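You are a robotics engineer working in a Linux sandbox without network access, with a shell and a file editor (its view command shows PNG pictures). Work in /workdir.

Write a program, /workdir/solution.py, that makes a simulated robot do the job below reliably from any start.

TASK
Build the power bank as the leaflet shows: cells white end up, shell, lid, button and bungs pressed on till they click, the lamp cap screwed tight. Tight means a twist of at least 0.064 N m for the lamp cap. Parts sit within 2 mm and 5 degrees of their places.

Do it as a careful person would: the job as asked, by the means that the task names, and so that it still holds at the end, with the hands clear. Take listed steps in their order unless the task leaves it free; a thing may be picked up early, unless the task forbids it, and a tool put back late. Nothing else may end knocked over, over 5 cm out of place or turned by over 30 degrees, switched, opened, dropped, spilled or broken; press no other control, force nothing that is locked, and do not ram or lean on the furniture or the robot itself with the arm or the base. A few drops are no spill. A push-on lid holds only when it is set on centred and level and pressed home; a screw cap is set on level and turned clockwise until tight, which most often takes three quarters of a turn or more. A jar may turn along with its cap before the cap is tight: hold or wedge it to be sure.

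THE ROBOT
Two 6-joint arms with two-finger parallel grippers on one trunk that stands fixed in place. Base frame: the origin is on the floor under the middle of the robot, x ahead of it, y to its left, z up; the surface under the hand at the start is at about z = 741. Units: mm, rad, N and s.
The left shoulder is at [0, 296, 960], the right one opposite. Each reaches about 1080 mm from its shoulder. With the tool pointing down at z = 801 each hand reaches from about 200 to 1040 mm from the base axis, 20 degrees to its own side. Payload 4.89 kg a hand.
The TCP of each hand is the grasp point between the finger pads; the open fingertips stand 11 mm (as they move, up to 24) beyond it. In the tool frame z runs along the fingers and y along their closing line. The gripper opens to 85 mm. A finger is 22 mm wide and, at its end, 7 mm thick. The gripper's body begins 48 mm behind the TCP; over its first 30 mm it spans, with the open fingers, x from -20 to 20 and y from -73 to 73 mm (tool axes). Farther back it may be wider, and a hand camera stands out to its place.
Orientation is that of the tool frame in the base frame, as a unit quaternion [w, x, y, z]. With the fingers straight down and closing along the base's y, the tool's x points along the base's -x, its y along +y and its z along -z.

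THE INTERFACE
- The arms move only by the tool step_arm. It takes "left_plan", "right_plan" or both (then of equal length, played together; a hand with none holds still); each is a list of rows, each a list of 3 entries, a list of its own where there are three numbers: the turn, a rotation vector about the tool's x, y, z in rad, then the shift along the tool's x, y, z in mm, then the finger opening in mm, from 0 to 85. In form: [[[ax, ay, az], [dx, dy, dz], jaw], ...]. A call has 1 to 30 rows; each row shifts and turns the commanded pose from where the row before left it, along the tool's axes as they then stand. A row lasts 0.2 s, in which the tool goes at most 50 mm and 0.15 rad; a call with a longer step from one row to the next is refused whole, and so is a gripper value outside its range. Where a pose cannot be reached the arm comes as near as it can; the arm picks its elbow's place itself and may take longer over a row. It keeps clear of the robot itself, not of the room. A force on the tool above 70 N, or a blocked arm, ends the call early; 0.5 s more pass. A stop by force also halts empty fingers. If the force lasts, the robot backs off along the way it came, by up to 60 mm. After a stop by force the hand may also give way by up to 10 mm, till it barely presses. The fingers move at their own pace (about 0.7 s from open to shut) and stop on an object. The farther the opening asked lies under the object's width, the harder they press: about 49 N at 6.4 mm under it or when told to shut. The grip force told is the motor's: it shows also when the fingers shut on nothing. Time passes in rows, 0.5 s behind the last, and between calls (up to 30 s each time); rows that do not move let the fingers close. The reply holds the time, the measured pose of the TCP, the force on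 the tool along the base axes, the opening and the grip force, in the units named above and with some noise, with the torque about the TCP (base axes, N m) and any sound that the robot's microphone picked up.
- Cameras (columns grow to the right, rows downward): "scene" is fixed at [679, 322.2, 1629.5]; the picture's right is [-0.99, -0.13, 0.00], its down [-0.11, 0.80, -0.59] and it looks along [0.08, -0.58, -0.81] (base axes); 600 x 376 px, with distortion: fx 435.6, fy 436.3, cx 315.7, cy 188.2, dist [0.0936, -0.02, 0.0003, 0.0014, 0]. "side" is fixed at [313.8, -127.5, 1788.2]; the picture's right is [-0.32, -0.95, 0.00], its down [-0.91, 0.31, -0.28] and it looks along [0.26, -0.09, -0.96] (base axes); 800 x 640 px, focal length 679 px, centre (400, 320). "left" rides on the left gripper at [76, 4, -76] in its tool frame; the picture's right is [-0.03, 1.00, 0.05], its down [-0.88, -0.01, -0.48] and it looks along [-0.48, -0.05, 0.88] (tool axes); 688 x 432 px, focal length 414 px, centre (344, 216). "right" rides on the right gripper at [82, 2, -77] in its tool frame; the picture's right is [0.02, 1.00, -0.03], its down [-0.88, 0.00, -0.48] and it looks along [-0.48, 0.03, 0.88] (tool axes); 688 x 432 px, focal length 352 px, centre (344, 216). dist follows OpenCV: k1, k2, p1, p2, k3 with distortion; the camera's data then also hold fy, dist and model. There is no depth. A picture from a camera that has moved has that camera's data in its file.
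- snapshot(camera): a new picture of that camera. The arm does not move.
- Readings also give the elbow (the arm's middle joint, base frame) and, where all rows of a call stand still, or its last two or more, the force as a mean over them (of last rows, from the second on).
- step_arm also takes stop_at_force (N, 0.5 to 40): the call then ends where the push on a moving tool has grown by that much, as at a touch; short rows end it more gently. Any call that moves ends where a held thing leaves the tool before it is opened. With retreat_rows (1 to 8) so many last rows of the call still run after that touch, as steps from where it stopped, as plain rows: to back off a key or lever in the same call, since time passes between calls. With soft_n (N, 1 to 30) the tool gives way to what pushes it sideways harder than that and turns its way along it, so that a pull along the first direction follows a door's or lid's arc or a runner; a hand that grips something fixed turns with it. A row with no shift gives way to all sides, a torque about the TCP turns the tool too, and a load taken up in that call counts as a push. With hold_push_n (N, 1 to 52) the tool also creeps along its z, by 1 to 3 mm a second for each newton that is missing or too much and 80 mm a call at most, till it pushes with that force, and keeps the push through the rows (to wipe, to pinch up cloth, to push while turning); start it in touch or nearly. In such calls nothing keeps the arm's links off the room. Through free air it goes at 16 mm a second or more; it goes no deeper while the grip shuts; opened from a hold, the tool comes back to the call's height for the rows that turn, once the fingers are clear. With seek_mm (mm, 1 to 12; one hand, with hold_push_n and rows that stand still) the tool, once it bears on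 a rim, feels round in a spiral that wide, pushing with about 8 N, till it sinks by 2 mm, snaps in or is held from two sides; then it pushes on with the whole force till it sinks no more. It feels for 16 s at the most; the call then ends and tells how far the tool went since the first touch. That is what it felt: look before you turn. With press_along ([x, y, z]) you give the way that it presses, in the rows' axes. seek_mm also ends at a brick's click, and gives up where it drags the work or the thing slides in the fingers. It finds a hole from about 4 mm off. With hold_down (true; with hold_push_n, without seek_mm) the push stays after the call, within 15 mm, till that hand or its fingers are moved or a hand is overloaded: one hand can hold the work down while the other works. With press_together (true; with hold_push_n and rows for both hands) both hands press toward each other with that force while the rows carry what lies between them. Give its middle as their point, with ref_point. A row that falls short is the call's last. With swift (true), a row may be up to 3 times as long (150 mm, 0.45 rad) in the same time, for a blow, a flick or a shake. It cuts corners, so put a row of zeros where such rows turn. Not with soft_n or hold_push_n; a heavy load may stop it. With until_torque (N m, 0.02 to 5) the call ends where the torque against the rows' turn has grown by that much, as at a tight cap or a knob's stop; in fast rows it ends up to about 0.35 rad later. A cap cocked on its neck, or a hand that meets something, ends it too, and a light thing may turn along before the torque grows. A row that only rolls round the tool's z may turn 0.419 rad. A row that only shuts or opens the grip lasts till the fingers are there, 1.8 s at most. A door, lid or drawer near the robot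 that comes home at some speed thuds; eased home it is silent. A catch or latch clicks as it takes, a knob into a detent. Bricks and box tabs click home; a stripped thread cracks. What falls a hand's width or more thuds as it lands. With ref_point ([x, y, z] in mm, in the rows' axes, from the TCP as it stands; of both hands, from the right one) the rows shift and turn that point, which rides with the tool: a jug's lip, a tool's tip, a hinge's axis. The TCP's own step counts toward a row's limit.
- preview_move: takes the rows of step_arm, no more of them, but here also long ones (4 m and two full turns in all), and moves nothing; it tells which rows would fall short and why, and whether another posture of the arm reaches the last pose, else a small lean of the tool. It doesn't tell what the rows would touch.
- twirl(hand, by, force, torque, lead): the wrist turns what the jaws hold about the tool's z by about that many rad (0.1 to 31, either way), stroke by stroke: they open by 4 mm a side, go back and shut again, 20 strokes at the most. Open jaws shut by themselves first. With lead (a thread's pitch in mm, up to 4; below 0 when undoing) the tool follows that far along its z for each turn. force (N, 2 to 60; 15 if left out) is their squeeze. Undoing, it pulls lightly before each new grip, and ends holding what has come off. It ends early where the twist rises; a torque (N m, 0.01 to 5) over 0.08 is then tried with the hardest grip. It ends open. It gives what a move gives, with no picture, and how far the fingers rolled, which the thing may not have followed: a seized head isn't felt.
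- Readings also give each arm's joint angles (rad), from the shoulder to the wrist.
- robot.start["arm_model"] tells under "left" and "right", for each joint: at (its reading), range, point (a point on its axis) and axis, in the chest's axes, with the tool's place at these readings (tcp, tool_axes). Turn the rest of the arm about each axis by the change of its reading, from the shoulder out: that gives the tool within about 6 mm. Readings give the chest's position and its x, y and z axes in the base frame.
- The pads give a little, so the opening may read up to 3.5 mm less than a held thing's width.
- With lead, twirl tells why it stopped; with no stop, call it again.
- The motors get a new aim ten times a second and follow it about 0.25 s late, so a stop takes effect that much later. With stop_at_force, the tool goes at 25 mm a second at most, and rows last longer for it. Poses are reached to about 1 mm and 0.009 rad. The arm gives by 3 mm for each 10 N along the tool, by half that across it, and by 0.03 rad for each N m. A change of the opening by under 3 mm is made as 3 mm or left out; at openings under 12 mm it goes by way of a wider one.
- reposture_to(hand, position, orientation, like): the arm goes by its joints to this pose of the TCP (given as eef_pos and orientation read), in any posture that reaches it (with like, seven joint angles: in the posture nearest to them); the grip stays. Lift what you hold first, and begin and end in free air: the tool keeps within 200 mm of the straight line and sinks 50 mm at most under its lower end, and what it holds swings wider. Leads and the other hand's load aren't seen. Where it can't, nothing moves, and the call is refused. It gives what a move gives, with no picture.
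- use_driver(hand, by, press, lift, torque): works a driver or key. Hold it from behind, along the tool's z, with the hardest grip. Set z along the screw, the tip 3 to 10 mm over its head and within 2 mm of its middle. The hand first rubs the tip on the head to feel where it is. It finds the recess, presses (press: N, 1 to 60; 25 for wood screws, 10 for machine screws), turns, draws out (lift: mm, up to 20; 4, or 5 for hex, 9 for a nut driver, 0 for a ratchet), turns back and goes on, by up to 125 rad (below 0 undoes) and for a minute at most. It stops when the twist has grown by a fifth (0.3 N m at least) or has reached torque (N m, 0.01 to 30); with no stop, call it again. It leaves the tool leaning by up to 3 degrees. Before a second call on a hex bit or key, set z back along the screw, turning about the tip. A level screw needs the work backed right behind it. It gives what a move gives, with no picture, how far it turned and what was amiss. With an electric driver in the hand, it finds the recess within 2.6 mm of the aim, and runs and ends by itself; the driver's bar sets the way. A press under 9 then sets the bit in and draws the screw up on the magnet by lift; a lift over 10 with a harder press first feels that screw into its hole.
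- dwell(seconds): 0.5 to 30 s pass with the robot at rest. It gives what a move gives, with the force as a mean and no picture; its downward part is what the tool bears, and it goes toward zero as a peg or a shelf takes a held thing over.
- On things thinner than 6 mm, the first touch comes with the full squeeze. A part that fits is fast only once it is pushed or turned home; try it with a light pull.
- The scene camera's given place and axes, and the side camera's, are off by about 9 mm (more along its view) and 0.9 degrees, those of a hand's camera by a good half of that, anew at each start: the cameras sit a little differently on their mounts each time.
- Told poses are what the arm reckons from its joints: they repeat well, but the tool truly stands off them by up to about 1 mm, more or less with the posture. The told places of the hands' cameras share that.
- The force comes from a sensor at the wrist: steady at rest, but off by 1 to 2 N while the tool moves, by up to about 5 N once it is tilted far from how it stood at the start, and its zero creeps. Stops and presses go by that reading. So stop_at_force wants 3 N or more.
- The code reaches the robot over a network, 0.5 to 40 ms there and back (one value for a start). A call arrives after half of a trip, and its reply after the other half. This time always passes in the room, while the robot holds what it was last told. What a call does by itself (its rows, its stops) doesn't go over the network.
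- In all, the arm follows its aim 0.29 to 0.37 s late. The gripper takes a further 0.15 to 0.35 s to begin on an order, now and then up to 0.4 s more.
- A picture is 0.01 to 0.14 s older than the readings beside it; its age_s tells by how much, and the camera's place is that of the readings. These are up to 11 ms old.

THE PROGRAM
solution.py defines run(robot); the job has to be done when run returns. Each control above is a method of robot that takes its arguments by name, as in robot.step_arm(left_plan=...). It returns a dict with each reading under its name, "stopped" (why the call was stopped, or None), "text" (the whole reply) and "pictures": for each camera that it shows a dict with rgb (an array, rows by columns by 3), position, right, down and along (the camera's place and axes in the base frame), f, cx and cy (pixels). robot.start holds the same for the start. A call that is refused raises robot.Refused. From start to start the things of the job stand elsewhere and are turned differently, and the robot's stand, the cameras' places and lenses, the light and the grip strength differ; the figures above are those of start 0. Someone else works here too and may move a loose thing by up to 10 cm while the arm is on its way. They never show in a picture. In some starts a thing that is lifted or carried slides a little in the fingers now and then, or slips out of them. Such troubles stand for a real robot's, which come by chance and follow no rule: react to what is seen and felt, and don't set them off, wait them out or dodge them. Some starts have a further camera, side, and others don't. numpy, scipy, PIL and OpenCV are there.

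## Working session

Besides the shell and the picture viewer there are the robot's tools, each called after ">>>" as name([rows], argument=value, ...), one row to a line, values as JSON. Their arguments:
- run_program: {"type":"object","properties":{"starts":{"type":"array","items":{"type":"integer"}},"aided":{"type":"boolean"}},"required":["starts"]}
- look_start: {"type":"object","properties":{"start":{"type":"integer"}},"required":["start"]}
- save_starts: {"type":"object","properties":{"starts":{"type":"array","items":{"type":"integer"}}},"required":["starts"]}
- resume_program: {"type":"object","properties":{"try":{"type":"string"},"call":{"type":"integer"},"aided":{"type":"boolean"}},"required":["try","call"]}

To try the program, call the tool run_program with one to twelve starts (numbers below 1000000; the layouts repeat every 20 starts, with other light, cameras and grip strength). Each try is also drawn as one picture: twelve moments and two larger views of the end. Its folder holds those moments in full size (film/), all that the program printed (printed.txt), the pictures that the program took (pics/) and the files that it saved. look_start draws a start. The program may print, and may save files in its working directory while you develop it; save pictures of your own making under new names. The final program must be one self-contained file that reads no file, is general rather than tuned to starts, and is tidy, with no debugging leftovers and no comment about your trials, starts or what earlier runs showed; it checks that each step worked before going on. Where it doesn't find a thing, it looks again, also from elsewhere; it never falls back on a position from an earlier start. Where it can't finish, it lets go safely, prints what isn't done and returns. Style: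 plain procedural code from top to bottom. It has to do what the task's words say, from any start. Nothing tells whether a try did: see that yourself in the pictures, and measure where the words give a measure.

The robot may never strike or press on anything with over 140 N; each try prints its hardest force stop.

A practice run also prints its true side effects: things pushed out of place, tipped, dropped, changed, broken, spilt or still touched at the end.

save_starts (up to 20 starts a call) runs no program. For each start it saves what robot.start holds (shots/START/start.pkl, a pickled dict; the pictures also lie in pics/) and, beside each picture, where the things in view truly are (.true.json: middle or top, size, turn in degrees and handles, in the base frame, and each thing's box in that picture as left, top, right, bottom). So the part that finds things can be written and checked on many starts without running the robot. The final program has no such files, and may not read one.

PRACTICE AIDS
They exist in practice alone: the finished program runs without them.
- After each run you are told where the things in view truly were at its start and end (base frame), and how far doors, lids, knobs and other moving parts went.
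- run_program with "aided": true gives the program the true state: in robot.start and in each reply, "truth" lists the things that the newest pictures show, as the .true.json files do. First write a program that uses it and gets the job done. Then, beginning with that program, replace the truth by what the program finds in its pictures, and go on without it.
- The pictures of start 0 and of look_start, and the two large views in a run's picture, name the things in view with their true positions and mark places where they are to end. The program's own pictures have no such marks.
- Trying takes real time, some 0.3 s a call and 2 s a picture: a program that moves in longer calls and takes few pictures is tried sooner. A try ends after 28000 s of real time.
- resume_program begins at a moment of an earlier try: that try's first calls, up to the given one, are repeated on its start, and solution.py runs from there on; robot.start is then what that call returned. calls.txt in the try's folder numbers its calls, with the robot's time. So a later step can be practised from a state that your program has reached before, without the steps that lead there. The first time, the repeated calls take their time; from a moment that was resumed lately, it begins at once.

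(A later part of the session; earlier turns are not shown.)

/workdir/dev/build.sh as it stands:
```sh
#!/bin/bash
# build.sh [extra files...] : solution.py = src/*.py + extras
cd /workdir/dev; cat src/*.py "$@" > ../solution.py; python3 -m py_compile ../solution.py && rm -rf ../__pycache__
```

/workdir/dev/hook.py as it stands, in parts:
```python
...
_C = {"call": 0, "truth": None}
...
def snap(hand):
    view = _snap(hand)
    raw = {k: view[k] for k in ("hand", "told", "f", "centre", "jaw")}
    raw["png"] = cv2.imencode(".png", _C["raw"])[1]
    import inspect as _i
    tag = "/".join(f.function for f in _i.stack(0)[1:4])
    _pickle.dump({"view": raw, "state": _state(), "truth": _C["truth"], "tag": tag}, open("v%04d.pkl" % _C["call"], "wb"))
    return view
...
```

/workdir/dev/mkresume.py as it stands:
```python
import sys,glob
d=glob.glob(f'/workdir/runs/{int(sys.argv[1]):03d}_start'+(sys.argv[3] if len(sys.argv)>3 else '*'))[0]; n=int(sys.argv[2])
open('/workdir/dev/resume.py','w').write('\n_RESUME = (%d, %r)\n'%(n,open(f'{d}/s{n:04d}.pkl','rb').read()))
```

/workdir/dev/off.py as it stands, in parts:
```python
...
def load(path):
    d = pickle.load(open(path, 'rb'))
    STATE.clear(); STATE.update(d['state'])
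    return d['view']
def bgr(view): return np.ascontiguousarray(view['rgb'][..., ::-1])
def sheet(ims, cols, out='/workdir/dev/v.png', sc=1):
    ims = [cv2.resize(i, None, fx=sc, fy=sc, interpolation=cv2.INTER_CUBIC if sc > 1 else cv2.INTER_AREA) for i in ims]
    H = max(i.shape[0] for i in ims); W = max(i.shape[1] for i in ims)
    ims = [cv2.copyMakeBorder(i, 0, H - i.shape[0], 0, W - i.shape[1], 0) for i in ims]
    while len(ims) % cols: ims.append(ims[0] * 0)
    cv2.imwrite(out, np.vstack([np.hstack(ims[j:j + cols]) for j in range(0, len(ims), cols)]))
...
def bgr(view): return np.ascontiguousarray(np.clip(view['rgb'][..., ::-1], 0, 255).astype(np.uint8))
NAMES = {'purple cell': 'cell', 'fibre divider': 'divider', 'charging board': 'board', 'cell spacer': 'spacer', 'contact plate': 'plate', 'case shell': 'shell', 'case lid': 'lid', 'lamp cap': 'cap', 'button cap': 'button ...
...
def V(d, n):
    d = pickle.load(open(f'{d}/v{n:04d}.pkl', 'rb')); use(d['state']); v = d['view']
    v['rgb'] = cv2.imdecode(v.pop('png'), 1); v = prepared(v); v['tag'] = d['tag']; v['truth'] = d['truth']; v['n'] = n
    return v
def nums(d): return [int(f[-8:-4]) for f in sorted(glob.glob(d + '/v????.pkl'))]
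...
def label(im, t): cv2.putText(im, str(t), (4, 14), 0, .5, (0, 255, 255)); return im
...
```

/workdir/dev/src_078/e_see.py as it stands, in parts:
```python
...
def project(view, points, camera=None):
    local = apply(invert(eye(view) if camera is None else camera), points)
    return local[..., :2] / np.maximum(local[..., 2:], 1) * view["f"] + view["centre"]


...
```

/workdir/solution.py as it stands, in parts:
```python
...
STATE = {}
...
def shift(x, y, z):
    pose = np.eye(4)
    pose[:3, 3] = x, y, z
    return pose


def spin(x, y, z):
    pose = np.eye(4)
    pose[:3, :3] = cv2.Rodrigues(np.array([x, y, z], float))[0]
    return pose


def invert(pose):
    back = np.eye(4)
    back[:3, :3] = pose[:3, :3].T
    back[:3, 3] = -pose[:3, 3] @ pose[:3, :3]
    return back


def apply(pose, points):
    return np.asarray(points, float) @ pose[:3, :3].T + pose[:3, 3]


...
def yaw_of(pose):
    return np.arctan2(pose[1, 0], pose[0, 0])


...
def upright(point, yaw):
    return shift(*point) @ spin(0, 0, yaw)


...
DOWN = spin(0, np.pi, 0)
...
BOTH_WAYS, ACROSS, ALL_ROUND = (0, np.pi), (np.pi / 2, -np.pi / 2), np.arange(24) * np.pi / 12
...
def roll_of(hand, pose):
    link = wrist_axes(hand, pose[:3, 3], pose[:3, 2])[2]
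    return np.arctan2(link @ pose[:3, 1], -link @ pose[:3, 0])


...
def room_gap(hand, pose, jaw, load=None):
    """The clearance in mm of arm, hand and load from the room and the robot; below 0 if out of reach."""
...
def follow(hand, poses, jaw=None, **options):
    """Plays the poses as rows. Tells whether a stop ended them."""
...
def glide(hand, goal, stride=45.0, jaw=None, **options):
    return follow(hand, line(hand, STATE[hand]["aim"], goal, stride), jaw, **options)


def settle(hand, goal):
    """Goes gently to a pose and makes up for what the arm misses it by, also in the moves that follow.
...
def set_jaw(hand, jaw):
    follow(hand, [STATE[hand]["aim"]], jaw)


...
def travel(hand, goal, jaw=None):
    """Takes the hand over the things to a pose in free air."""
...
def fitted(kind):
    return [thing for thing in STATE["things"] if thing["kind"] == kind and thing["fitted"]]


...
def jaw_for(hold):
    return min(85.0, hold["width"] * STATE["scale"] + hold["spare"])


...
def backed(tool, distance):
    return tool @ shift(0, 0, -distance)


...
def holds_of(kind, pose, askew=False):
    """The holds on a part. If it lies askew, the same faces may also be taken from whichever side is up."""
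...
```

View /workdir/dev/v.png

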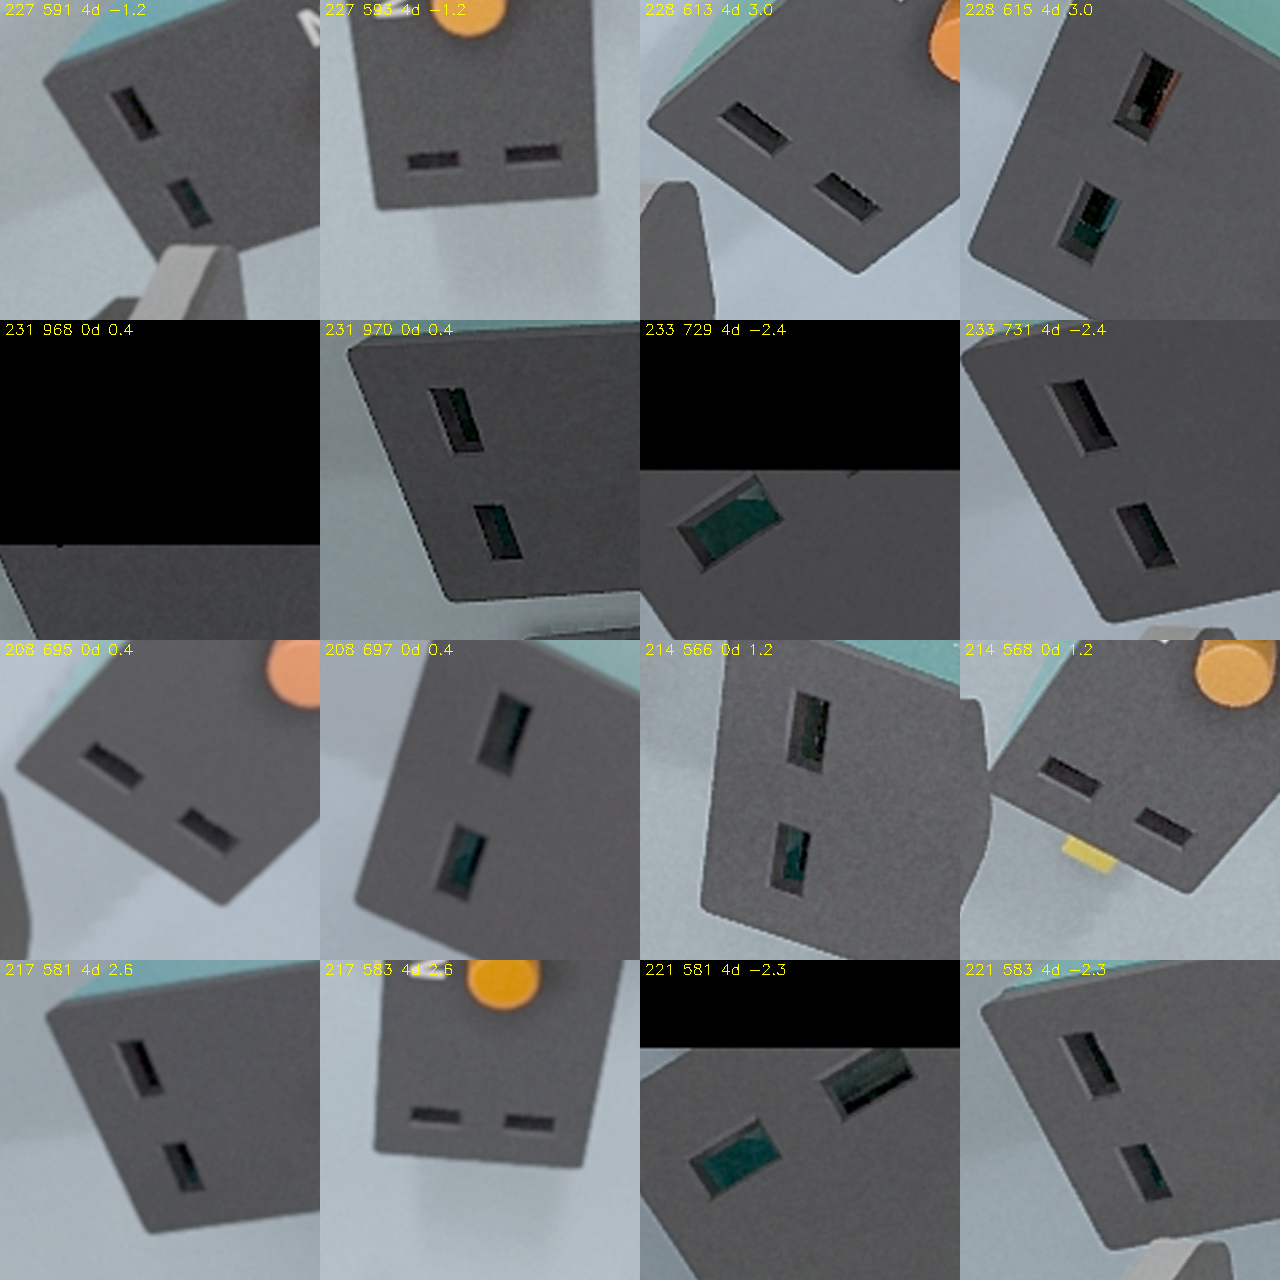

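```bash
cd /workdir/dev && cat src/f_setup.py && cat src/h_grasp.py && cat src/a_base.py && ls ../runs/063_start227/s*.pkl | tail -5 && ls ../runs/063_start228/s*.pkl | tail -5
```

```text
# ---------------------------------------------------------------- getting to know the bench

def heading_to(hand, point):
    out = point - STATE[hand]["base"]
    return np.arctan2(out[1], out[0])


def look_at(hand, target, yaw, tilt, distance, aside=0.0, low=False):
    """A picture of the target from that far and as near that side as reach and room allow, or None."""
    arm = STATE[hand]
    options = [(turn, lean) for turn in np.arange(-5, 6) * 0.25 for lean in np.arange(9) * 0.12]
    for turn, lean in sorted(options, key=lambda option: np.hypot(0.4 * option[0], option[1])):
        pose = spin(0, 0, yaw + turn) @ spin(0, tilt - lean, 0) @ DOWN
        pose[:3, 3] = target - apply(pose @ arm["mount"] @ arm["error"], [aside, -0.08 * distance, distance])
        pose = raised(pose, 85.0, np.array([[0, 0, 30, 20.0]]) if low else None)
        if room_gap(hand, pose, 85.0) > 12:
            travel(hand, pose, 85)
            return snap(hand)
    return None


def holder_in(view, z):
    """The holder's pose and scale as they seem on a level, or None."""
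    grey = channel(view, "grey")
    deck = np.array([[x, y, HOLDER_TOP] for x in (47, 60) for y in (-12, 0, 12)]
                    + [[x, 0, HOLDER_TOP] for x in (-42, -17, 8)])
    found = []
    for pose, size, count in grids(spots(view, z, 6, 1), (0.78, 1.25))[:12]:
        for place in (pose, pose @ spin(0, 0, np.pi)):
            place = place @ shift(-CELLS_X * size, 0, 0)
            points = apply(place, deck * size)
            brightness = sample(grey, project(view, points)).mean() / np.median(grey)
            if brightness < 0.6 and shows(view, points).all():
                found.append((brightness - 0.15 * count, place, size))
    return min(found, key=lambda item: item[0])[1:] if found else None


def set_bench(holder):
    """Takes the table's height and the bench's direction from the holder in its jig."""
    STATE["table"] = holder[2, 3] - 2.3 - 10 * STATE["scale"]
    STATE["bench"] = upright([*holder[:2, 3], STATE["table"]], yaw_of(holder) + (np.pi if holder[1, 0] > 0 else 0))
    STATE["leaflet"] = STATE["bench"] @ EASEL, (-320, 0, -150), (320, 330, 0)
    STATE["next leaflet"] = STATE["bench"] @ EASEL, (-1100, 0, -150), (-490, 330, 0)
    STATE["things"] = [{"kind": "holder", "pose": holder, "fitted": True}]


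def find_cast(hand):
    """Takes the camera's colour cast from the grey of the fingers, which come into view as they shut."""
    set_jaw(hand, 45)
    view = snap(hand)
    tip, half = tip_depth(view["jaw"]), view["jaw"] / 2 + 3.5
    pads = sum(paint(view, apply(tool_at(view), box(16, 3, tip - 34, tip - 10, 0, y))) for y in (-half, half))
    if pads.sum() > 100:
        STATE[hand]["white"] *= view["rgb"][pads > 0].mean(0)


def calibrate(hand):
    """Finds the error of the hand's camera from pictures of the holder from several sides.

    Returns the holder's pose as this arm reckons it and the kit's scale.
    """
    take_turn(hand)
    arm, pose = STATE[hand], STATE["things"][0]["pose"]
    marks = np.array([[x + CELLS_X, y, 0] for x, y in CELL_GRID])
    middle = apply(pose, marks.mean(0))
    sights = []
    for yaw, tilt, distance, aside in ((1.45, 0.5, 225, 0), (1.2, 0.0, 225, 0), (0, 0.1, 330, -110), (0, 0.1, 230, 70),
                                       (-1.2, 0.0, 225, 0), (-1.45, 0.5, 225, 0)):
        view = look_at(hand, middle, heading_to(hand, middle) + yaw, tilt, distance, aside)
        found = view and holder_in(view, pose[2, 3])
        if found:
            sights.append((view, apply(found[0], marks * found[1])))
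    sights = [(view, points) for view, points in sights
              if length(points - np.median([other for _, other in sights], axis=0)).max() < 19]
    if len(sights) < 4:
        raise Trouble(f"the {hand} camera saw the holder too seldom")
    spread = np.array([20, 20, 20, 0.1, 0.1, 5, 5, 5, 0.01, 0.01, 0.01])

    def unpack(x):
        x = x * spread
        return (upright(middle + x[:3], x[3]) @ shift(*-middle) @ pose, STATE["scale"] + x[4],
                arm["error"] @ shift(*x[5:8]) @ spin(*x[8:]))

    def misses(x):
        place, size, error = unpack(x)
        return np.concatenate([(project(view, apply(place, marks * size), view["told"] @ error)
                                - project(view, points)).ravel() for view, points in sights] + [2 * x])

    scale = STATE["scale"]
    pose, STATE["scale"], arm["error"] = unpack(least_squares(misses, np.zeros(11), loss="soft_l1").x)
    pose, share, size, off = fit([view for view, _ in sights], PARTS["holder"]["loops"], pose, upright(middle, 0),
                                 [5, 5, 5, 0, 0, 0.05, 0.05, 5, 5, 5, 0.02, 0.02, 0.02], (5, 3, 2, 1.5))
    arm["error"], STATE["scale"] = arm["error"] @ off if share > 0.6 else np.eye(4), scale
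    if share <= 0.6:
        raise Trouble(f"the {hand} camera's pictures of the holder do not agree")
    find_cast(hand)
    return pose, size


def find_holder():
    """Finds the holder, and with it the kit's scale, the bench and the right camera's error."""
    for x, y, yaw in ((740, -170, 0), (660, -280, 0), (760, -20, 0.3), (560, -150, 0), (850, -250, 0), (600, -400, 0)):
        view = look_at("right", np.array([x, y, STATE["table"]]), yaw, 0.2, 470)
        found = view and holder_in(view, STATE["table"] + 12)
        if found:
            set_bench(found[0])
            try:
                pose, STATE["scale"] = calibrate("right")
                STATE["right"]["reckoning"] = np.eye(4)
                return set_bench(pose)
            except SETBACKS as trouble:
                print(trouble)
    raise Stuck("the cell holder was not found")


def enlist_left():
    """Finds how the left arm's reckoning differs from the right one's. Without that it stays idle."""
    try:
        pose, _ = calibrate("left")
        STATE["left"]["reckoning"] = shift(*(pose - STATE["things"][0]["pose"])[:3, 3])
        note("left", six(invert(STATE["things"][0]["pose"]) @ pose))
    except SETBACKS as trouble:
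        print(trouble)


# ---------------------------------------------------------------- choosing a grip

def grip_of(hold):
    """The tool's pose in the part's frame."""
    scale = STATE["scale"]
    tool = DOWN @ spin(0, hold["tilt"], 0)
    pad = apply(tool, [[x, 0, tip_depth(hold["width"] * scale) - z] for x in range(-11, 12) for z in range(30)])
    lift = hold["low"] * scale - pad[:, 2].min()
    middle = pad[pad[:, 2] + lift <= hold["high"] * scale, 0].mean()
    place = upright([*np.multiply(hold["point"], scale), lift], hold["yaw"])
    return invert(hold["frame"]) @ place @ shift(hold["aside"] - middle, 0, 0) @ tool


def jaw_for(hold):
    return min(85.0, hold["width"] * STATE["scale"] + hold["spare"])


def hand_gap(tool, jaw, things):
    """The room in mm that the hand has to spare from the table and these things."""
    balls = moved_balls(tool, hand_balls(jaw))
    large = balls[:, 3] > 10
    balls[:, 3] += 3 * large
    return min((balls[:, 2] - balls[:, 3] - 12 * large).min() - STATE["table"] + 2.5, things_gap(balls, things))


def backed(tool, distance):
    return tool @ shift(0, 0, -distance)


def pads_apart(tool, other):
    return length(apply(tool, PADS) - apply(other, PADS)).mean()


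def holds_of(kind, pose, askew=False):
    """The holds on a part. If it lies askew, the same faces may also be taken from whichever side is up."""
    holds = PARTS[kind]["holds"]
    for plain in [way for way in holds if askew and way["tilt"] == way["aside"] == 0]:
        centre = invert(plain["frame"]) @ upright([*plain["point"], (plain["low"] + plain["high"]) / 2], plain["yaw"])
        up = (pose @ centre)[2]
        frame = invert(centre @ spin(0, np.arctan2(up[0], up[2]), 0))
        (x, y, z), frame[:3, 3] = -frame[:3, 3], 0
        margin, steep = (-0.7, (.3, -.3)) if kind == "divider" else (1.5, STEEP)    # only a pad's corner holds it
        low = max(z - 7, apply(frame, PARTS[kind]["hull"])[:, 2].min() + margin)
        tilts = FLAT + (-.57, -.75) + steep
        holds = holds + pinch(plain["width"], low, z + 1, [(x, y)], BOTH_WAYS, tilts, (0, -3, 3), plain["cost"],
                              frame=frame, spare=9, squeeze=plain["squeeze"], fetch=plain["fetch"])
    return [{**way, "grip": grip_of(way)} for way in holds]


def access(hand, kind, pose, hold, others):
    """The best way to have this hold on a part at this pose, as (cost, tool pose), or (infinity, None)."""
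    jaw, grip = jaw_for(hold), hold["grip"]
    best = np.inf, None
    for turn in PARTS[kind]["turns"]:
        tool = pose @ spin(0, 0, turn) @ grip
        if tool[2, 2] > -0.4 or abs(tool[2, 1]) > 0.7:
            continue
        cost = 0.3 * abs(roll_of(hand, tool)) + 10 * abs(tool[2, 1])
        cost += sum(15 / (1 + (pads_apart(snag, tool) / 12) ** 2) for snag in STATE["snags"])
        if cost >= best[0]:
            continue
        room = min(room_gap(hand, place, jaw) for place in (tool, raised(backed(tool, LOOK_BACK), jaw)))
        if room > 5:
            gap = min(hand_gap(tool, hold["width"] * STATE["scale"], others),
                      hand_gap(backed(tool, LOOK_BACK), 85, others),
                      *[hand_gap(backed(tool, back), jaw, others) for back in (0, 12, 25, 45)])
            sweep = np.vstack([moved_balls(backed(tool, back), hand_balls(jaw)) for back in range(0, 16, 3)])
            own = things_gap(sweep, [{"kind": kind, "pose": pose}])
            cost += 0.2 * max(0, 20 - room) + 2 * max(0, 3 - gap, 2 - own) + 0.1 * max(0, 10 - gap)
            if min(gap, own) > 0.3 and cost < best[0]:
                best = cost, tool
    return best


def plan(thing, goals, fetching=False, pose=None, among=None):
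    """The best hand and hold to take a thing from where it is, or from a given pose, to one of the goals, or None."""
    kind, others = thing["kind"], [other for other in among or STATE["things"] if other is not thing]
    pose = thing["pose"] if pose is None else pose
    best = {"cost": np.inf}
    for hold in sorted(holds_of(kind, pose, thing["askew"]), key=lambda hold: hold["cost"]):
        for hand, extra in (("right", 0), ("left", 3 if fetching or kind in CARDS else np.inf)):
            cost = hold["cost"] + extra + STATE[hand]["shy"]
            if cost < best["cost"] and "reckoning" in STATE[hand] and (fetching or not hold["fetch"]):
                taking, take = access(hand, kind, pose, hold, others)
                for goal, far in goals:
                    if cost + taking + far < best["cost"]:
                        putting, put = access(hand, kind, goal, hold, others)
                        if cost + taking + far + putting < best["cost"]:
                            best = {"cost": cost + taking + far + putting, "hand": hand, "hold": hold, "take": take,
                                    "goal": put @ invert(hold["grip"])}
    return best if "hand" in best else None


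"""Builds the power bank on the cell holder that sits in the jig.

Poses are 4 x 4 matrices in mm. The sizes of parts are nominal and grow with the
kit's scale, which is measured on the holder. A part's origin is the middle of
its foot. The bench frame lies on the table under the holder, x to the right and
y away from the robot.
"""
import re

import cv2
import numpy as np
from scipy.optimize import least_squares, minimize
from scipy.spatial.transform import Rotation

STATE = {}


class Trouble(Exception):
    """A step did not go as it should, and may be tried again."""


class Stuck(Exception):
    """The job cannot be finished."""


SETBACKS = (Trouble, ArithmeticError, LookupError, ValueError, cv2.error)       # a poor picture can upset the sums


# ---------------------------------------------------------------- geometry

def shift(x, y, z):
    pose = np.eye(4)
    pose[:3, 3] = x, y, z
    return pose


def spin(x, y, z):
    pose = np.eye(4)
    pose[:3, :3] = cv2.Rodrigues(np.array([x, y, z], float))[0]
    return pose


def invert(pose):
    back = np.eye(4)
    back[:3, :3] = pose[:3, :3].T
    back[:3, 3] = -pose[:3, 3] @ pose[:3, :3]
    return back


def apply(pose, points):
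    return np.asarray(points, float) @ pose[:3, :3].T + pose[:3, 3]


def rotation_vector(pose):
    return Rotation.from_matrix(pose[:3, :3]).as_rotvec()


def yaw_of(pose):
    return np.arctan2(pose[1, 0], pose[0, 0])


def tilt_of(pose):
    return np.arccos(np.clip(pose[2, 2], -1, 1))


def upright(point, yaw):
    return shift(*point) @ spin(0, 0, yaw)


def length(vector):
    return np.linalg.norm(vector, axis=-1)


def unit(vector):
    return vector / np.maximum(length(vector), 1e-9)[..., None]


def box(size_x, size_y, low, high, x=0.0, y=0.0):
    return np.array([[x + i * size_x, y + j * size_y, z]
                     for z in (low, high) for i, j in ((-.5, -.5), (.5, -.5), (.5, .5), (-.5, .5))])


def rectangle(size_x, size_y, z, x=0.0, y=0.0):
    return box(size_x, size_y, z, z, x, y)[:4]


def circle(radius, z, x=0.0, y=0.0):
    angles = np.arange(24) * np.pi / 12
    return np.stack([x + radius * np.cos(angles), y + radius * np.sin(angles), np.full(24, float(z))], 1)


def drum(radius, low, high, x=0.0, y=0.0):
    return np.vstack([circle(radius, low, x, y), circle(radius, high, x, y)])


DOWN = spin(0, np.pi, 0)


../runs/063_start227/s0511.pkl
../runs/063_start227/s0550.pkl
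../runs/063_start227/s0593.pkl
../runs/063_start227/s0617.pkl
../runs/063_start227/s0644.pkl
../runs/063_start228/s0545.pkl
../runs/063_start228/s0573.pkl
../runs/063_start228/s0615.pkl
../runs/063_start228/s0643.pkl
../runs/063_start228/s0668.pkl
```

```bash
cd /workdir/dev && cat > t13.py <<'E'

def tell(what):
    H, s = fitted("holder")[0]["pose"], STATE["scale"]
    out = []
    for t in _C["truth"] or []:
        if t["name"] in ("charging board", "fibre divider", "case shell", "case lid", "contact plate"):
            out.append(f"{t['name'].split()[1]} {t['tilt']}d {apply(invert(H), t['centre']).round(1)}")
    print(_C["call"], what, *out, STATE["sounds"])

def peek(hand, offs=(0,)):
    H, s = fitted("holder")[0]["pose"], STATE["scale"]
    arm = STATE[hand]
    for off in offs:
        best = None
        for yaw in np.arange(4) * np.pi / 2:
            pose = upright([0, 0, 0], yaw_of(H) + yaw) @ DOWN @ spin(0, 0.25, 0)
            pose[:3, 3] = apply(H, [56 * s + off, 0, 85.5 * s + 135]) - (pose @ arm["mount"] @ arm["error"])[:3, 3]
            if room_gap(hand, pose, 85) > 8 and (best is None or abs(roll_of(hand, pose)) < abs(roll_of(hand, best))):
                best = pose
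        travel(hand, best, 85)
        snap(hand)
    tell("peek")

def tip(hand, side, angle):
    H, s = fitted("holder")[0]["pose"], STATE["scale"]
    hold = holds_of("shell", H)[0]
    tool = min((H @ shift(0, 0, 4) @ spin(0, 0, t) @ hold["grip"] for t in BOTH_WAYS), key=lambda p: -min(room_gap(hand, p, 85), 20) + abs(roll_of(hand, p)))
    travel(hand, backed(tool, 60), jaw_for(hold))
    settle(hand, tool)
    set_jaw(hand, 55 * s - 5)
    edge = H @ shift(side * 70.5 * s, 0, -2.3)
    f = [np.array(STATE["reply"][hand + "_force"])]
    for a, b in ((0, .5), (.5, 1), (1, .5), (.5, 0)):
        follow(hand, [edge @ spin(0, side * angle * t, 0) @ invert(edge) @ tool for t in np.linspace(a, b, 9)])
        f.append(np.array(STATE["reply"][hand + "_force"]))
        if b == 1:
            snap(hand); tell("top")
    print("  F", *f)
    set_jaw(hand, jaw_for(hold))
    glide(hand, backed(tool, 50), 9)

def lean():
    H, s = fitted("holder")[0]["pose"], STATE["scale"]
    c = {t["name"]: t for t in _C["truth"]}
    return np.sign(apply(invert(H), c["charging board"]["centre"])[0] - apply(invert(H), c["case lid"]["centre"])[0] - 56 * s), c["charging board"]["tilt"]

def resumed():
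    hand = "right"
    STATE["sounds"] = []
    peek(hand, (0, -25, 25))
    side = -lean()[0]
    for k in range(3):
        tip(hand, side, 0.06)
        peek(hand, (0, -25, 25) if k < 1 else (0,))
        side = -side
E
python3 mkresume.py 63 593 227 && ./build.sh hook.py t13.py resume.py
```

```text
(no output)
```

>>> resume_program(try="063_start227", call=593, aided=true)

```text
start 227: the program ran to its end; ended at 1204 s after 55 calls; force stops 0; side effects: none; picture: runs/081_start227/film.png
truly, at the start (base frame, mm): purple cell middle [646.0, -33.0, 769.0], turned -105.0 degrees; purple cell middle [632.0, -104.0, 773.0], turned 138.0 degrees; purple cell middle [587.0, -132.0, 773.0], turned -158.0 degrees; purple cell middle [624.0, -141.0, 773.0], turned 52.0 degrees; purple cell middle [579.0, -168.0, 773.0], turned -146.0 degrees; purple cell middle [617.0, -177.0, 773.0], turned 5.0 degrees; purple cell middle [571.0, -205.0, 773.0], turned 114.0 degrees; purple cell middle [519.0, -297.0, 769.0], turned 156.0 degrees; fibre divider middle [708.0, -198.0, 772.0], turned -100.0 degrees; charging board middle [701.0, -238.0, 777.0], turned -100.0 degrees; cell spacer middle [436.0, -190.0, 747.0], turned -80.0 degrees; contact plate middle [714.0, -420.0, 754.0], turned -99.0 degrees; case shell middle [610.0, -655.0, 776.0], turned -97.0 degrees; case lid middle [381.0, -343.0, 747.0], turned -153.0 degrees; lamp cap middle [613.0, -526.0, 746.0], turned -144.0 degrees; button cap middle [696.0, -421.0, 744.0], turned -121.0 degrees
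truly, at the end (base frame, mm): purple cell middle [617.0, -334.0, 781.0], turned -128.0 degrees; purple cell middle [589.0, -353.0, 781.0], turned 26.0 degrees; purple cell middle [611.0, -379.0, 781.0], turned 135.0 degrees; purple cell middle [613.0, -356.0, 781.0], turned -17.0 degrees; purple cell middle [584.0, -399.0, 781.0], turned 102.0 degrees; purple cell middle [587.0, -376.0, 781.0], turned -108.0 degrees; purple cell middle [607.0, -402.0, 781.0], turned 47.0 degrees; purple cell middle [593.0, -330.0, 781.0], turned 147.0 degrees; fibre divider middle [593.0, -419.0, 779.0], turned 83.0 degrees; charging board middle [592.0, -432.0, 784.0], turned 83.0 degrees; cell spacer middle [600.0, -366.0, 811.0], turned 83.0 degrees; contact plate middle [600.0, -366.0, 817.0], turned -97.0 degrees; case shell middle [598.0, -382.0, 788.0], turned -97.0 degrees; case lid middle [598.0, -382.0, 827.0], turned -97.0 degrees; lamp cap middle [603.0, -344.0, 837.0], turned -174.0 degrees; button cap middle [597.0, -387.0, 835.0], turned -172.0 degrees
599 peek divider 4d [37.7  0.5 28.2] board 4d [50.7  1.2 33.2] plate 0d [-15.8   0.6  66.2] shell 0d [ 0.3  0.7 37.2] lid 0d [ 0.3  0.7 76.2] []
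606 top divider 7d [38.7  0.6 29.2] board 1d [51.8  0.3 34.2] plate 3d [-12.7   0.   70.2] shell 3d [ 2.4 -0.  40.2] lid 3d [ 4.4  0.2 79.2] []
  F [ 0.5 -0.4  1.3] [0.8 0.9 0.5] [ 0.5 -0.4 -1.9] [ 0.8 -0.7 -1.5] [1.2 0.1 0.5]
616 peek divider 4d [37.7  0.5 28.2] board 4d [50.8  0.2 33.2] plate 0d [-15.7  -0.4  66.2] shell 0d [ 0.5 -0.3 37.2] lid 0d [ 0.5 -0.3 76.2] []
623 top divider 1d [34.8 -0.9 33.2] board 7d [47.8 -0.2 38.2] plate 3d [-19.8   0.1  68.2] shell 3d [-1.5 -0.6 39.2] lid 3d [-3.6  0.2 79.2] []
  F [ 0.8 -0.2  0.4] [ 0.6 -0.7  0.1] [0.7 0.  0.6] [ 0.  -1.  -0.3] [ 1.3  0.6 -0.3]
629 peek divider 4d [37.8 -0.5 28.2] board 4d [50.8  0.2 33.2] plate 0d [-15.8   0.6  66.2] shell 0d [ 0.5 -0.3 37.2] lid 0d [ 0.5 -0.3 76.2] []
642 top divider 7d [38.8 -0.3 29.2] board 1d [52.8  0.5 34.2] plate 3d [-11.7   0.1  70.2] shell 3d [ 2.4 -0.  39.2] lid 3d [ 4.4  0.2 79.2] []
  F [0.4 0.  0.6] [0.2 1.5 0.5] [1.  0.8 0.5] [ 1.1  1.5 -0.6] [0.8 0.3 0. ]
648 peek divider 4d [37.8 -0.5 28.2] board 4d [50.8  0.2 33.2] plate 0d [-15.7  -0.4  66.2] shell 0d [ 0.5 -0.3 37.2] lid 0d [ 0.5 -0.3 76.2] []
```

```bash
cd /workdir/dev && python3 - <<'E'
s=open('t13.py').read()
s=s[:s.index('def resumed')]+'''def resumed():
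    hand = "right"
    STATE["sounds"] = []
    peek(hand)
    side = -lean()[0]
    for k, (sd, a) in enumerate(((1, .075), (1, .09), (-1, .09), (1, .09), (-1, .09), (1, .11))):
        print("tip", sd * side, a)
        tip(hand, sd * side, a)
        peek(hand, (0, -25, 25) if k == 1 else (0,))
'''
open('t13.py','w').write(s)
E
./build.sh hook.py t13.py resume.py
cat > g39.py <<'E'
exec(open('/workdir/dev/w.py').read())
ims=[]
for r in sys.argv[1:]:
  for d in sorted(glob.glob(f'/workdir/runs/{int(r):03d}_*')):
    for n in nums(d):
        p=pickle.load(open(f'{d}/v{n:04d}.pkl','rb'))
        if not ('peek' in p['tag'] or 'lean' in p['tag']): continue
        v=V(d,n); H=fitted('holder')[0]['pose']; sc=STATE['scale']
        b=[t for t in v['truth'] or [] if NAMES.get(t['name'])=='board']
        x,y=project(v,apply(H,np.array([56,0,85.5])*sc)); rr=70; q=160/rr
        txt=f"{d[-3:]} {n} "+(f"{b[0]['tilt']}d {apply(invert(H),b[0]['centre'])[0]-56*sc:.1f}" if b else '')
        ims.append(label(cv2.warpAffine(np.uint8(255*(bgr(v)/255)**.6),np.array([[q,0,-(x-rr)*q],[0,q,-(y-rr)*q]]),(320,320),flags=cv2.INTER_CUBIC),txt))
sheet(ims[:20],4)
E
```

```text
(no output)
```

>>> resume_program(try="063_start227", call=593, aided=true)

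```text
start 227: the program ran to its end; ended at 1292 s after 103 calls; force stops 0; side effects: none; picture: runs/082_start227/film.png
truly, at the start (base frame, mm): purple cell middle [646.0, -33.0, 769.0], turned -105.0 degrees; purple cell middle [632.0, -104.0, 773.0], turned 138.0 degrees; purple cell middle [587.0, -132.0, 773.0], turned -158.0 degrees; purple cell middle [624.0, -141.0, 773.0], turned 52.0 degrees; purple cell middle [579.0, -168.0, 773.0], turned -146.0 degrees; purple cell middle [617.0, -177.0, 773.0], turned 5.0 degrees; purple cell middle [571.0, -205.0, 773.0], turned 114.0 degrees; purple cell middle [519.0, -297.0, 769.0], turned 156.0 degrees; fibre divider middle [708.0, -198.0, 772.0], turned -100.0 degrees; charging board middle [701.0, -238.0, 777.0], turned -100.0 degrees; cell spacer middle [436.0, -190.0, 747.0], turned -80.0 degrees; contact plate middle [714.0, -420.0, 754.0], turned -99.0 degrees; case shell middle [610.0, -655.0, 776.0], turned -97.0 degrees; case lid middle [381.0, -343.0, 747.0], turned -153.0 degrees; lamp cap middle [613.0, -526.0, 746.0], turned -144.0 degrees; button cap middle [696.0, -421.0, 744.0], turned -121.0 degrees
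truly, at the end (base frame, mm): charging board middle [591.0, -436.0, 784.0], turned 83.0 degrees; case shell middle [598.0, -382.0, 788.0], turned -97.0 degrees; case lid middle [598.0, -382.0, 827.0], turned -97.0 degrees; lamp cap middle [603.0, -344.0, 837.0], turned -174.0 degrees; button cap middle [598.0, -387.0, 835.0], turned -172.0 degrees; port bung middle [736.0, -785.0, 746.0], turned 100.0 degrees; port bung middle [456.0, -747.0, 746.0], turned 161.0 degrees; case bottom middle [598.0, -382.0, 753.0], turned -97.0 degrees; plate rest middle [739.0, -423.0, 744.0], turned -93.0 degrees; leaflet middle [876.0, -414.0, 871.0], turned -97.0 degrees; board stand middle [704.0, -219.0, 746.0], turned -100.0 degrees; cell stand middle [602.0, -155.0, 747.0], turned -102.0 degrees; plug stand middle [502.0, -672.0, 743.0], turned -157.0 degrees; star knob middle [809.0, -34.0, 749.0], turned -45.0 degrees
595 peek board 4d [50.7  1.2 33.2] shell 0d [ 0.3  0.7 37.2] lid 0d [ 0.3  0.7 76.2] []
tip 1.0 0.075
608 top shell 4d [ 3.4  0.1 41.2] lid 4d [ 6.4  0.5 80.2] []
  F [0.4 0.1 3.4] [0.6 0.7 1.3] [0.4 1.6 0.4] [1.3 0.7 0.4] [0.6 0.4 0.4]
614 peek board 4d [54.8  0.7 33.2] shell 0d [ 1.3  0.8 37.2] lid 0d [ 1.3  0.8 76.2] []
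tip 1.0 0.09
627 top shell 5d [ 4.4  0.2 42.2] lid 5d [ 8.5 -0.3 81.2] []
  F [ 0.8 -0.3  0.1] [ 0.3  2.6 -1.8] [ 0.9  1.8 -4. ] [ 1.1  1.  -2.3] [ 0.6 -1.4 -1.1]
637 peek shell 0d [ 0.5 -0.3 37.2] lid 0d [ 0.5 -0.3 76.2] []
tip -1.0 0.09
644 top shell 5d [-3.6  0.2 42.2] lid 5d [-7.6 -0.3 81.2] []
  F [0.4 0.1 0.6] [ 0.  -0.7 -0.7] [ 0.7  0.2 -2.4] [ 0.  -0.6 -0.9] [0.2 0.1 0.2]
650 peek board 4d [50.8  0.2 33.2] shell 0d [ 0.5 -0.3 37.2] lid 0d [ 0.5 -0.3 76.2] []
tip 1.0 0.09
663 top shell 5d [ 4.4  0.2 42.2] lid 5d [ 8.5 -0.3 81.2] []
  F [0.8 0.2 0.9] [-0.3  2.3 -1. ] [ 2.4  3.4 -0.4] [ 0.1  3.  -0.7] [0.3 1.6 0.1]
669 peek board 4d [54.9 -0.3 33.2] shell 0d [ 0.5 -0.3 37.2] lid 0d [ 0.5 -0.3 76.2] []
tip -1.0 0.09
677 top shell 5d [-3.6  0.2 42.2] lid 5d [-6.6 -0.2 81.2] []
  F [ 0.9 -0.1  0.7] [-0.1 -0.2 -2.4] [-0.2 -0.9 -3.1] [ 0.2  0.4 -3. ] [ 0.5  0.7 -0.2]
683 peek board 4d [50.8  0.2 33.2] shell 0d [ 1.3  0.8 37.2] lid 0d [ 1.3  0.8 76.2] []
tip 1.0 0.11
690 top shell 6d [ 5.4  0.3 43.2] lid 6d [ 9.5 -0.1 82.2] []
  F [ 0.6 -0.5  0.8] [ 0.6  0.7 -2.8] [ 0.6  2.2 -2.2] [ 1.3  0.9 -3.1] [0.2 0.7 0.3]
696 peek board 4d [54.9 -0.3 33.2] shell 0d [ 0.5 -0.3 37.2] lid 0d [ 0.5 -0.3 76.2] []
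```

```bash
cd /workdir/dev && ls ../runs | tail -3 && python3 g39.py 81 82
```

```text
079_start295
081_start227
082_start227
```

View /workdir/dev/v.png

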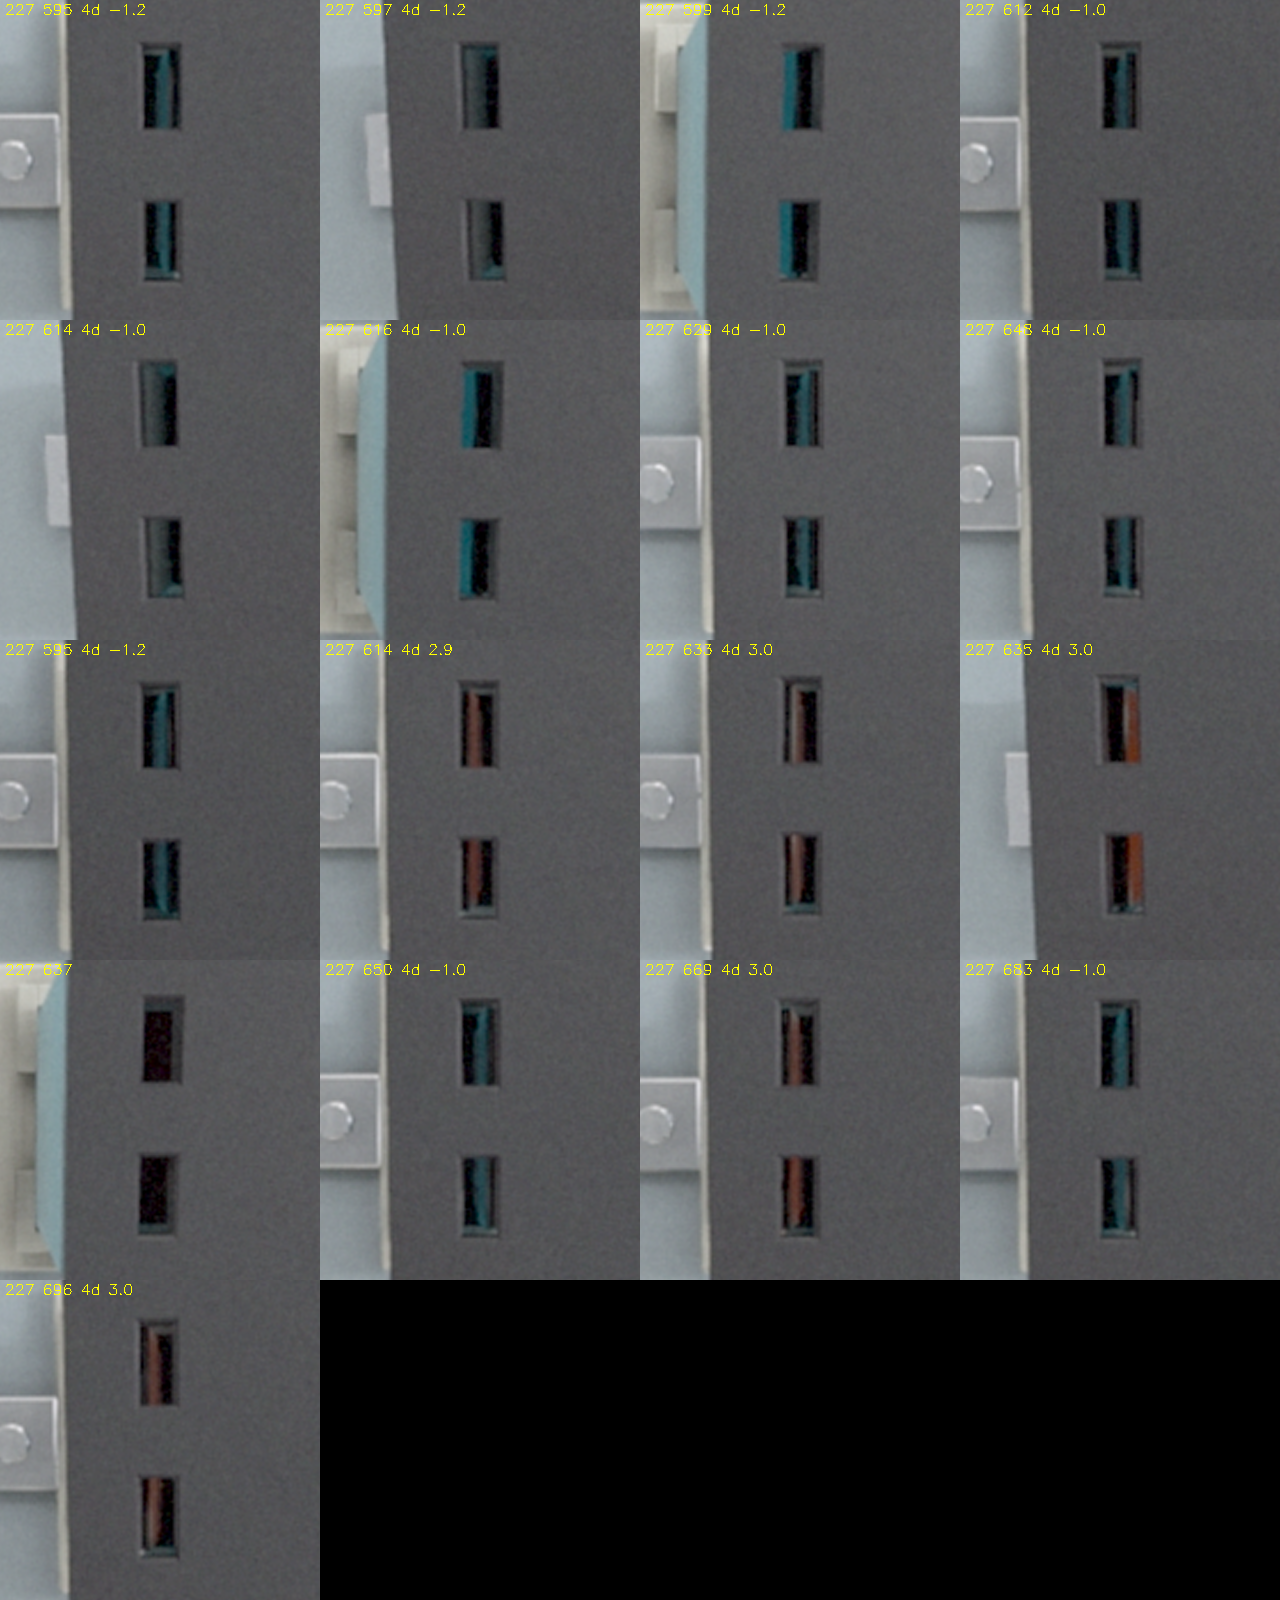

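```bash
cd /workdir/dev && cp sol_078.py ../solution.py && cat g37.py && cat g36.py | head -40 && cat ../runs/079_start284/printed.txt ../runs/079_start285/printed.txt && grep -n "def held_loops" -A8 src/g_find.py && grep -n "def seen_at" -A25 src/g_find.py && grep -n "def refined" -A25 src/g_find.py && grep -n "def sits_at" -A12 src/g_find.py
```

```text
exec(open('w.py').read())
from multiprocessing import Pool
_note=note
def note(*a): pass
def free_slide(v,grip):
    loops=held_loops('shell')
    start=best_of([v],loops,[spin(0,a,0)@grip@shift(x,0,-z) for x in range(-3,4) for z in np.arange(-2,20,.5) for a in np.arange(-.04,.041,.02)])
    pose,share,_,_=fit([v],loops,start,np.eye(4),[3,2,5,.02,.05,.02],(6,4,2,2))
    return apply(invert(pose),[0,0,0])[2]-apply(invert(grip),[0,0,0])[2],share
def job(d):
    out=[]
    try: ls=open(d+'/notes.txt').read().split('\n')
    except: return out
    kind=None
    for l in ls:
        w=l.split()
        if len(w)>2 and w[2] in('left','right') and w[1] in PARTS: kind=w[1]
        if kind=='shell' and 'in hand' in l:
            n=int(w[0])
            try: v=V(d,n)
            except Exception as e: continue
            h=v['hand']; L=STATE[h]['load']
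            if not L or L['kind']!='shell' or L['hold']['fetch'] or not v['truth']: continue
            t=[t for t in v['truth'] if t['name']=='case shell']
            if not t or 'taken' not in L: continue
            tk=L['taken']; L['grip']=tk
            true=middle_of('shell',told(h)@tk)[2]-t[0]['centre'][2]
            globals()['snap']=lambda hh:v
            look_in_hand(h,False); old=(told(h)@tk-told(h)@L['grip'])[2,3]
            new,sh=free_slide({**v,'told':STATE[h]['mount']},tk)
            out.append((d[-12:],n,L['hold']['tilt'],true,old,new,sh,t[0]['tilt']))
    return out
R=sum(Pool(6).map(job,sorted(glob.glob('/workdir/runs/0[4-6]*'))),[])
A=np.array([r[3:7] for r in R]); print(len(R),'old rms',np.sqrt(((A[:,1]-A[:,0])**2).mean()),'new rms',np.sqrt(((A[:,2]-A[:,0])**2).mean()),'med',np.median(A[:,2]-A[:,0]),np.median(A[:,0]),'share',np.percentile(A[:,3],[0,5,50]))
for r in R:
    if max(abs(r[3]),abs(r[4]),abs(r[5]))>2: print(r[:3],np.round(r[3:],1))
exec(open('w.py').read())
find_cast=lambda h:None
ims=[]
for s,ns in ((284,(448,454,469,502,563,590,596)),(285,(596,600,615,650,716,847,851))):
    d=recal(79,s); sc=STATE['scale']; loops=held_loops('shell')
    hold=holds_of('shell',STANDING)[0]; g0=invert(hold['grip'])
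    for n in ns:
        v={**P(d,n,55*sc+(12 if n in (448,590,847) or (s,n)==(285,596) else 0)),'told':STATE['right']['mount']}
        start=best_of([v],loops,[shift(x,0,z)@spin(0,a,0)@g0 for x in range(-4,5) for z in np.arange(-5,35,.5) for a in (-.25,-.04,-.02,0,.02,.04,.2)])
        pose,share,_,_=fit([v],loops,start,np.eye(4),[3,2,5,.02,.05,.02],(6,4,2,2))
        print(s,n,round(share,2),six(pose@invert(g0)),'cross',length(np.cross(unit(hull_of('shell',g0)-eye(v)[:3,3]),hull_of('shell',pose)-hull_of('shell',g0))).max().round(1))
        if n==ns[1]:
            snap=lambda h:v; STATE['right']['aim']=DOWN; STATE['reply']={'right_opening':55*sc}
            STATE['right']['load']=dict(kind='shell',grip=g0,taken=g0,down=0.,askew=False)
            look_in_hand('right',False)
            for p in (STATE['right']['load']['grip'],pose):
                im=bgr(v); draw(im,v,loops,p); ims.append(im)
sheet(ims,2)
the shell does not go in
the power bank is built
the shell does not go in
the power bank is built
24:def held_loops(kind):
25-    return PARTS[kind].get("held", PARTS[kind]["loops"])
26-
27-
28-def loops_for(kind, pose):
29-    return held_loops(kind) if abs(pose[2, 2]) < 0.7 else PARTS[kind]["loops"]
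30-
31-
32-def end_for_end(kind, pose):
495:def seen_at(kind, views, goal, least=0.3):
496-    """The pose in which at least this share of the part's outline shows at its goal, or None."""
497-    if kind in CARDS:
498-        loops = PARTS[kind]["loops"]
499-        start = best_of(views, loops, [goal @ spin(0, lean, 0) for lean in np.arange(-0.07, 0.071, 0.005)])
500-        pose, share, _, _ = fit(views, loops, start, goal, [0.3, 1, 2, 0, 0.03, 0.02])
501-    else:
502-        pose, share, _, _ = fit(views, held_loops(kind)[kind == "cell":], goal, goal, [2, 2, 2, 0, 0, 0.03])
503-    note("SEEN", kind, share, six(invert(goal) @ pose))
504-    return pose if share > least and sits_at(kind, pose, goal) else None
505-
506-
507-def look_round(point, turns, tilt, distance, low=False):
508-    take_turn("right")
509-    views = [look_at("right", point, heading_to("right", point) + turn, tilt, distance, low=low) for turn in turns]
510-    return [view for view in views if view]
511-
512-
513-def examine(kind, pose, merit):
514-    """How well close pictures all round a sighted part bear it out, from 0 to 2, and its pose in them."""
515-    point, found = middle_of(kind, pose), []
516-    views = look_round(point, (2.3, 0.8, -0.8, -2.3), -0.3, 190 + length(np.ptp(hull_of(kind), axis=0)), low=True)
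517-    if kind in CARDS and tilt_of(pose) < 0.01 and refined(kind, views, pose)[1] > 0.7:
518-        return 2.0, refined(kind, views, pose)[0]       # it stands in a slot, which hides its foot
519-    for pose, merit in sightings(kind, views, point)[:9 if kind in SMALL else 1] + [(pose, merit / 2)]:
520-        pose = right_way_round(kind, views, pose)
189:def refined(kind, views, pose, reaches=(6, 3, 2), askew=False):
190-    """A part's pose fitted to the pictures, and the share of its outline that they bear out."""
191-    axes = upright(middle_of(kind, pose), yaw_of(pose))
192-    if askew:
193-        return fit(views, held_loops(kind), pose, axes, [4, 4, 1.5, 0.04, 0.04, 0.1], reaches)[:2]
194-    standing = tilt_of(pose) < 0.5
195-    lean = 0.04 if standing and kind in CARDS else 0
196-    lift = 4.0 if kind in ("spacer", "plate") else 2.0 if standing and kind == "cell" else 0.3
197-    turn = 0 if standing and PARTS[kind]["turns"] is ALL_ROUND else 0.15
198-    pose, share, _, _ = fit(views, PARTS[kind]["loops"], pose, axes, [6, 6, lift, 0, lean, turn], reaches)
199-    if lean:
200-        top = shift(*2 * middle_of(kind, STANDING))
201-        pose = upright((pose @ top)[:3, 3], yaw_of(pose)) @ invert(top)
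202-    if kind == "shell" and upside_down(views, pose):
203-        pose = end_for_end(kind, pose)
204-    return pose, share
205-
206-
207-def detect(kind, views, finder=guesses):
208-    """All that looks like this part, as (pose, share), the likeliest first."""
209-    found = []
210-    for view in views:
211-        for pose in finder(kind, view):
212-            middle = middle_of(kind, pose)
213-            if on_bench(view, middle) and not any(length(middle - middle_of(kind, other)) < 9 and share > 0.75
214-                                                  for other, share in found):
490:def sits_at(kind, pose, goal):
491-    misses = np.r_[(pose - goal)[:2, 3], (hull_of(kind, pose) - hull_of(kind, goal))[:, 2]]
492-    return np.abs(misses).max() < 4 and tilt_of(pose) < 0.12
493-
494-
495-def seen_at(kind, views, goal, least=0.3):
496-    """The pose in which at least this share of the part's outline shows at its goal, or None."""
497-    if kind in CARDS:
498-        loops = PARTS[kind]["loops"]
499-        start = best_of(views, loops, [goal @ spin(0, lean, 0) for lean in np.arange(-0.07, 0.071, 0.005)])
500-        pose, share, _, _ = fit(views, loops, start, goal, [0.3, 1, 2, 0, 0.03, 0.02])
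501-    else:
502-        pose, share, _, _ = fit(views, held_loops(kind)[kind == "cell":], goal, goal, [2, 2, 2, 0, 0, 0.03])
```

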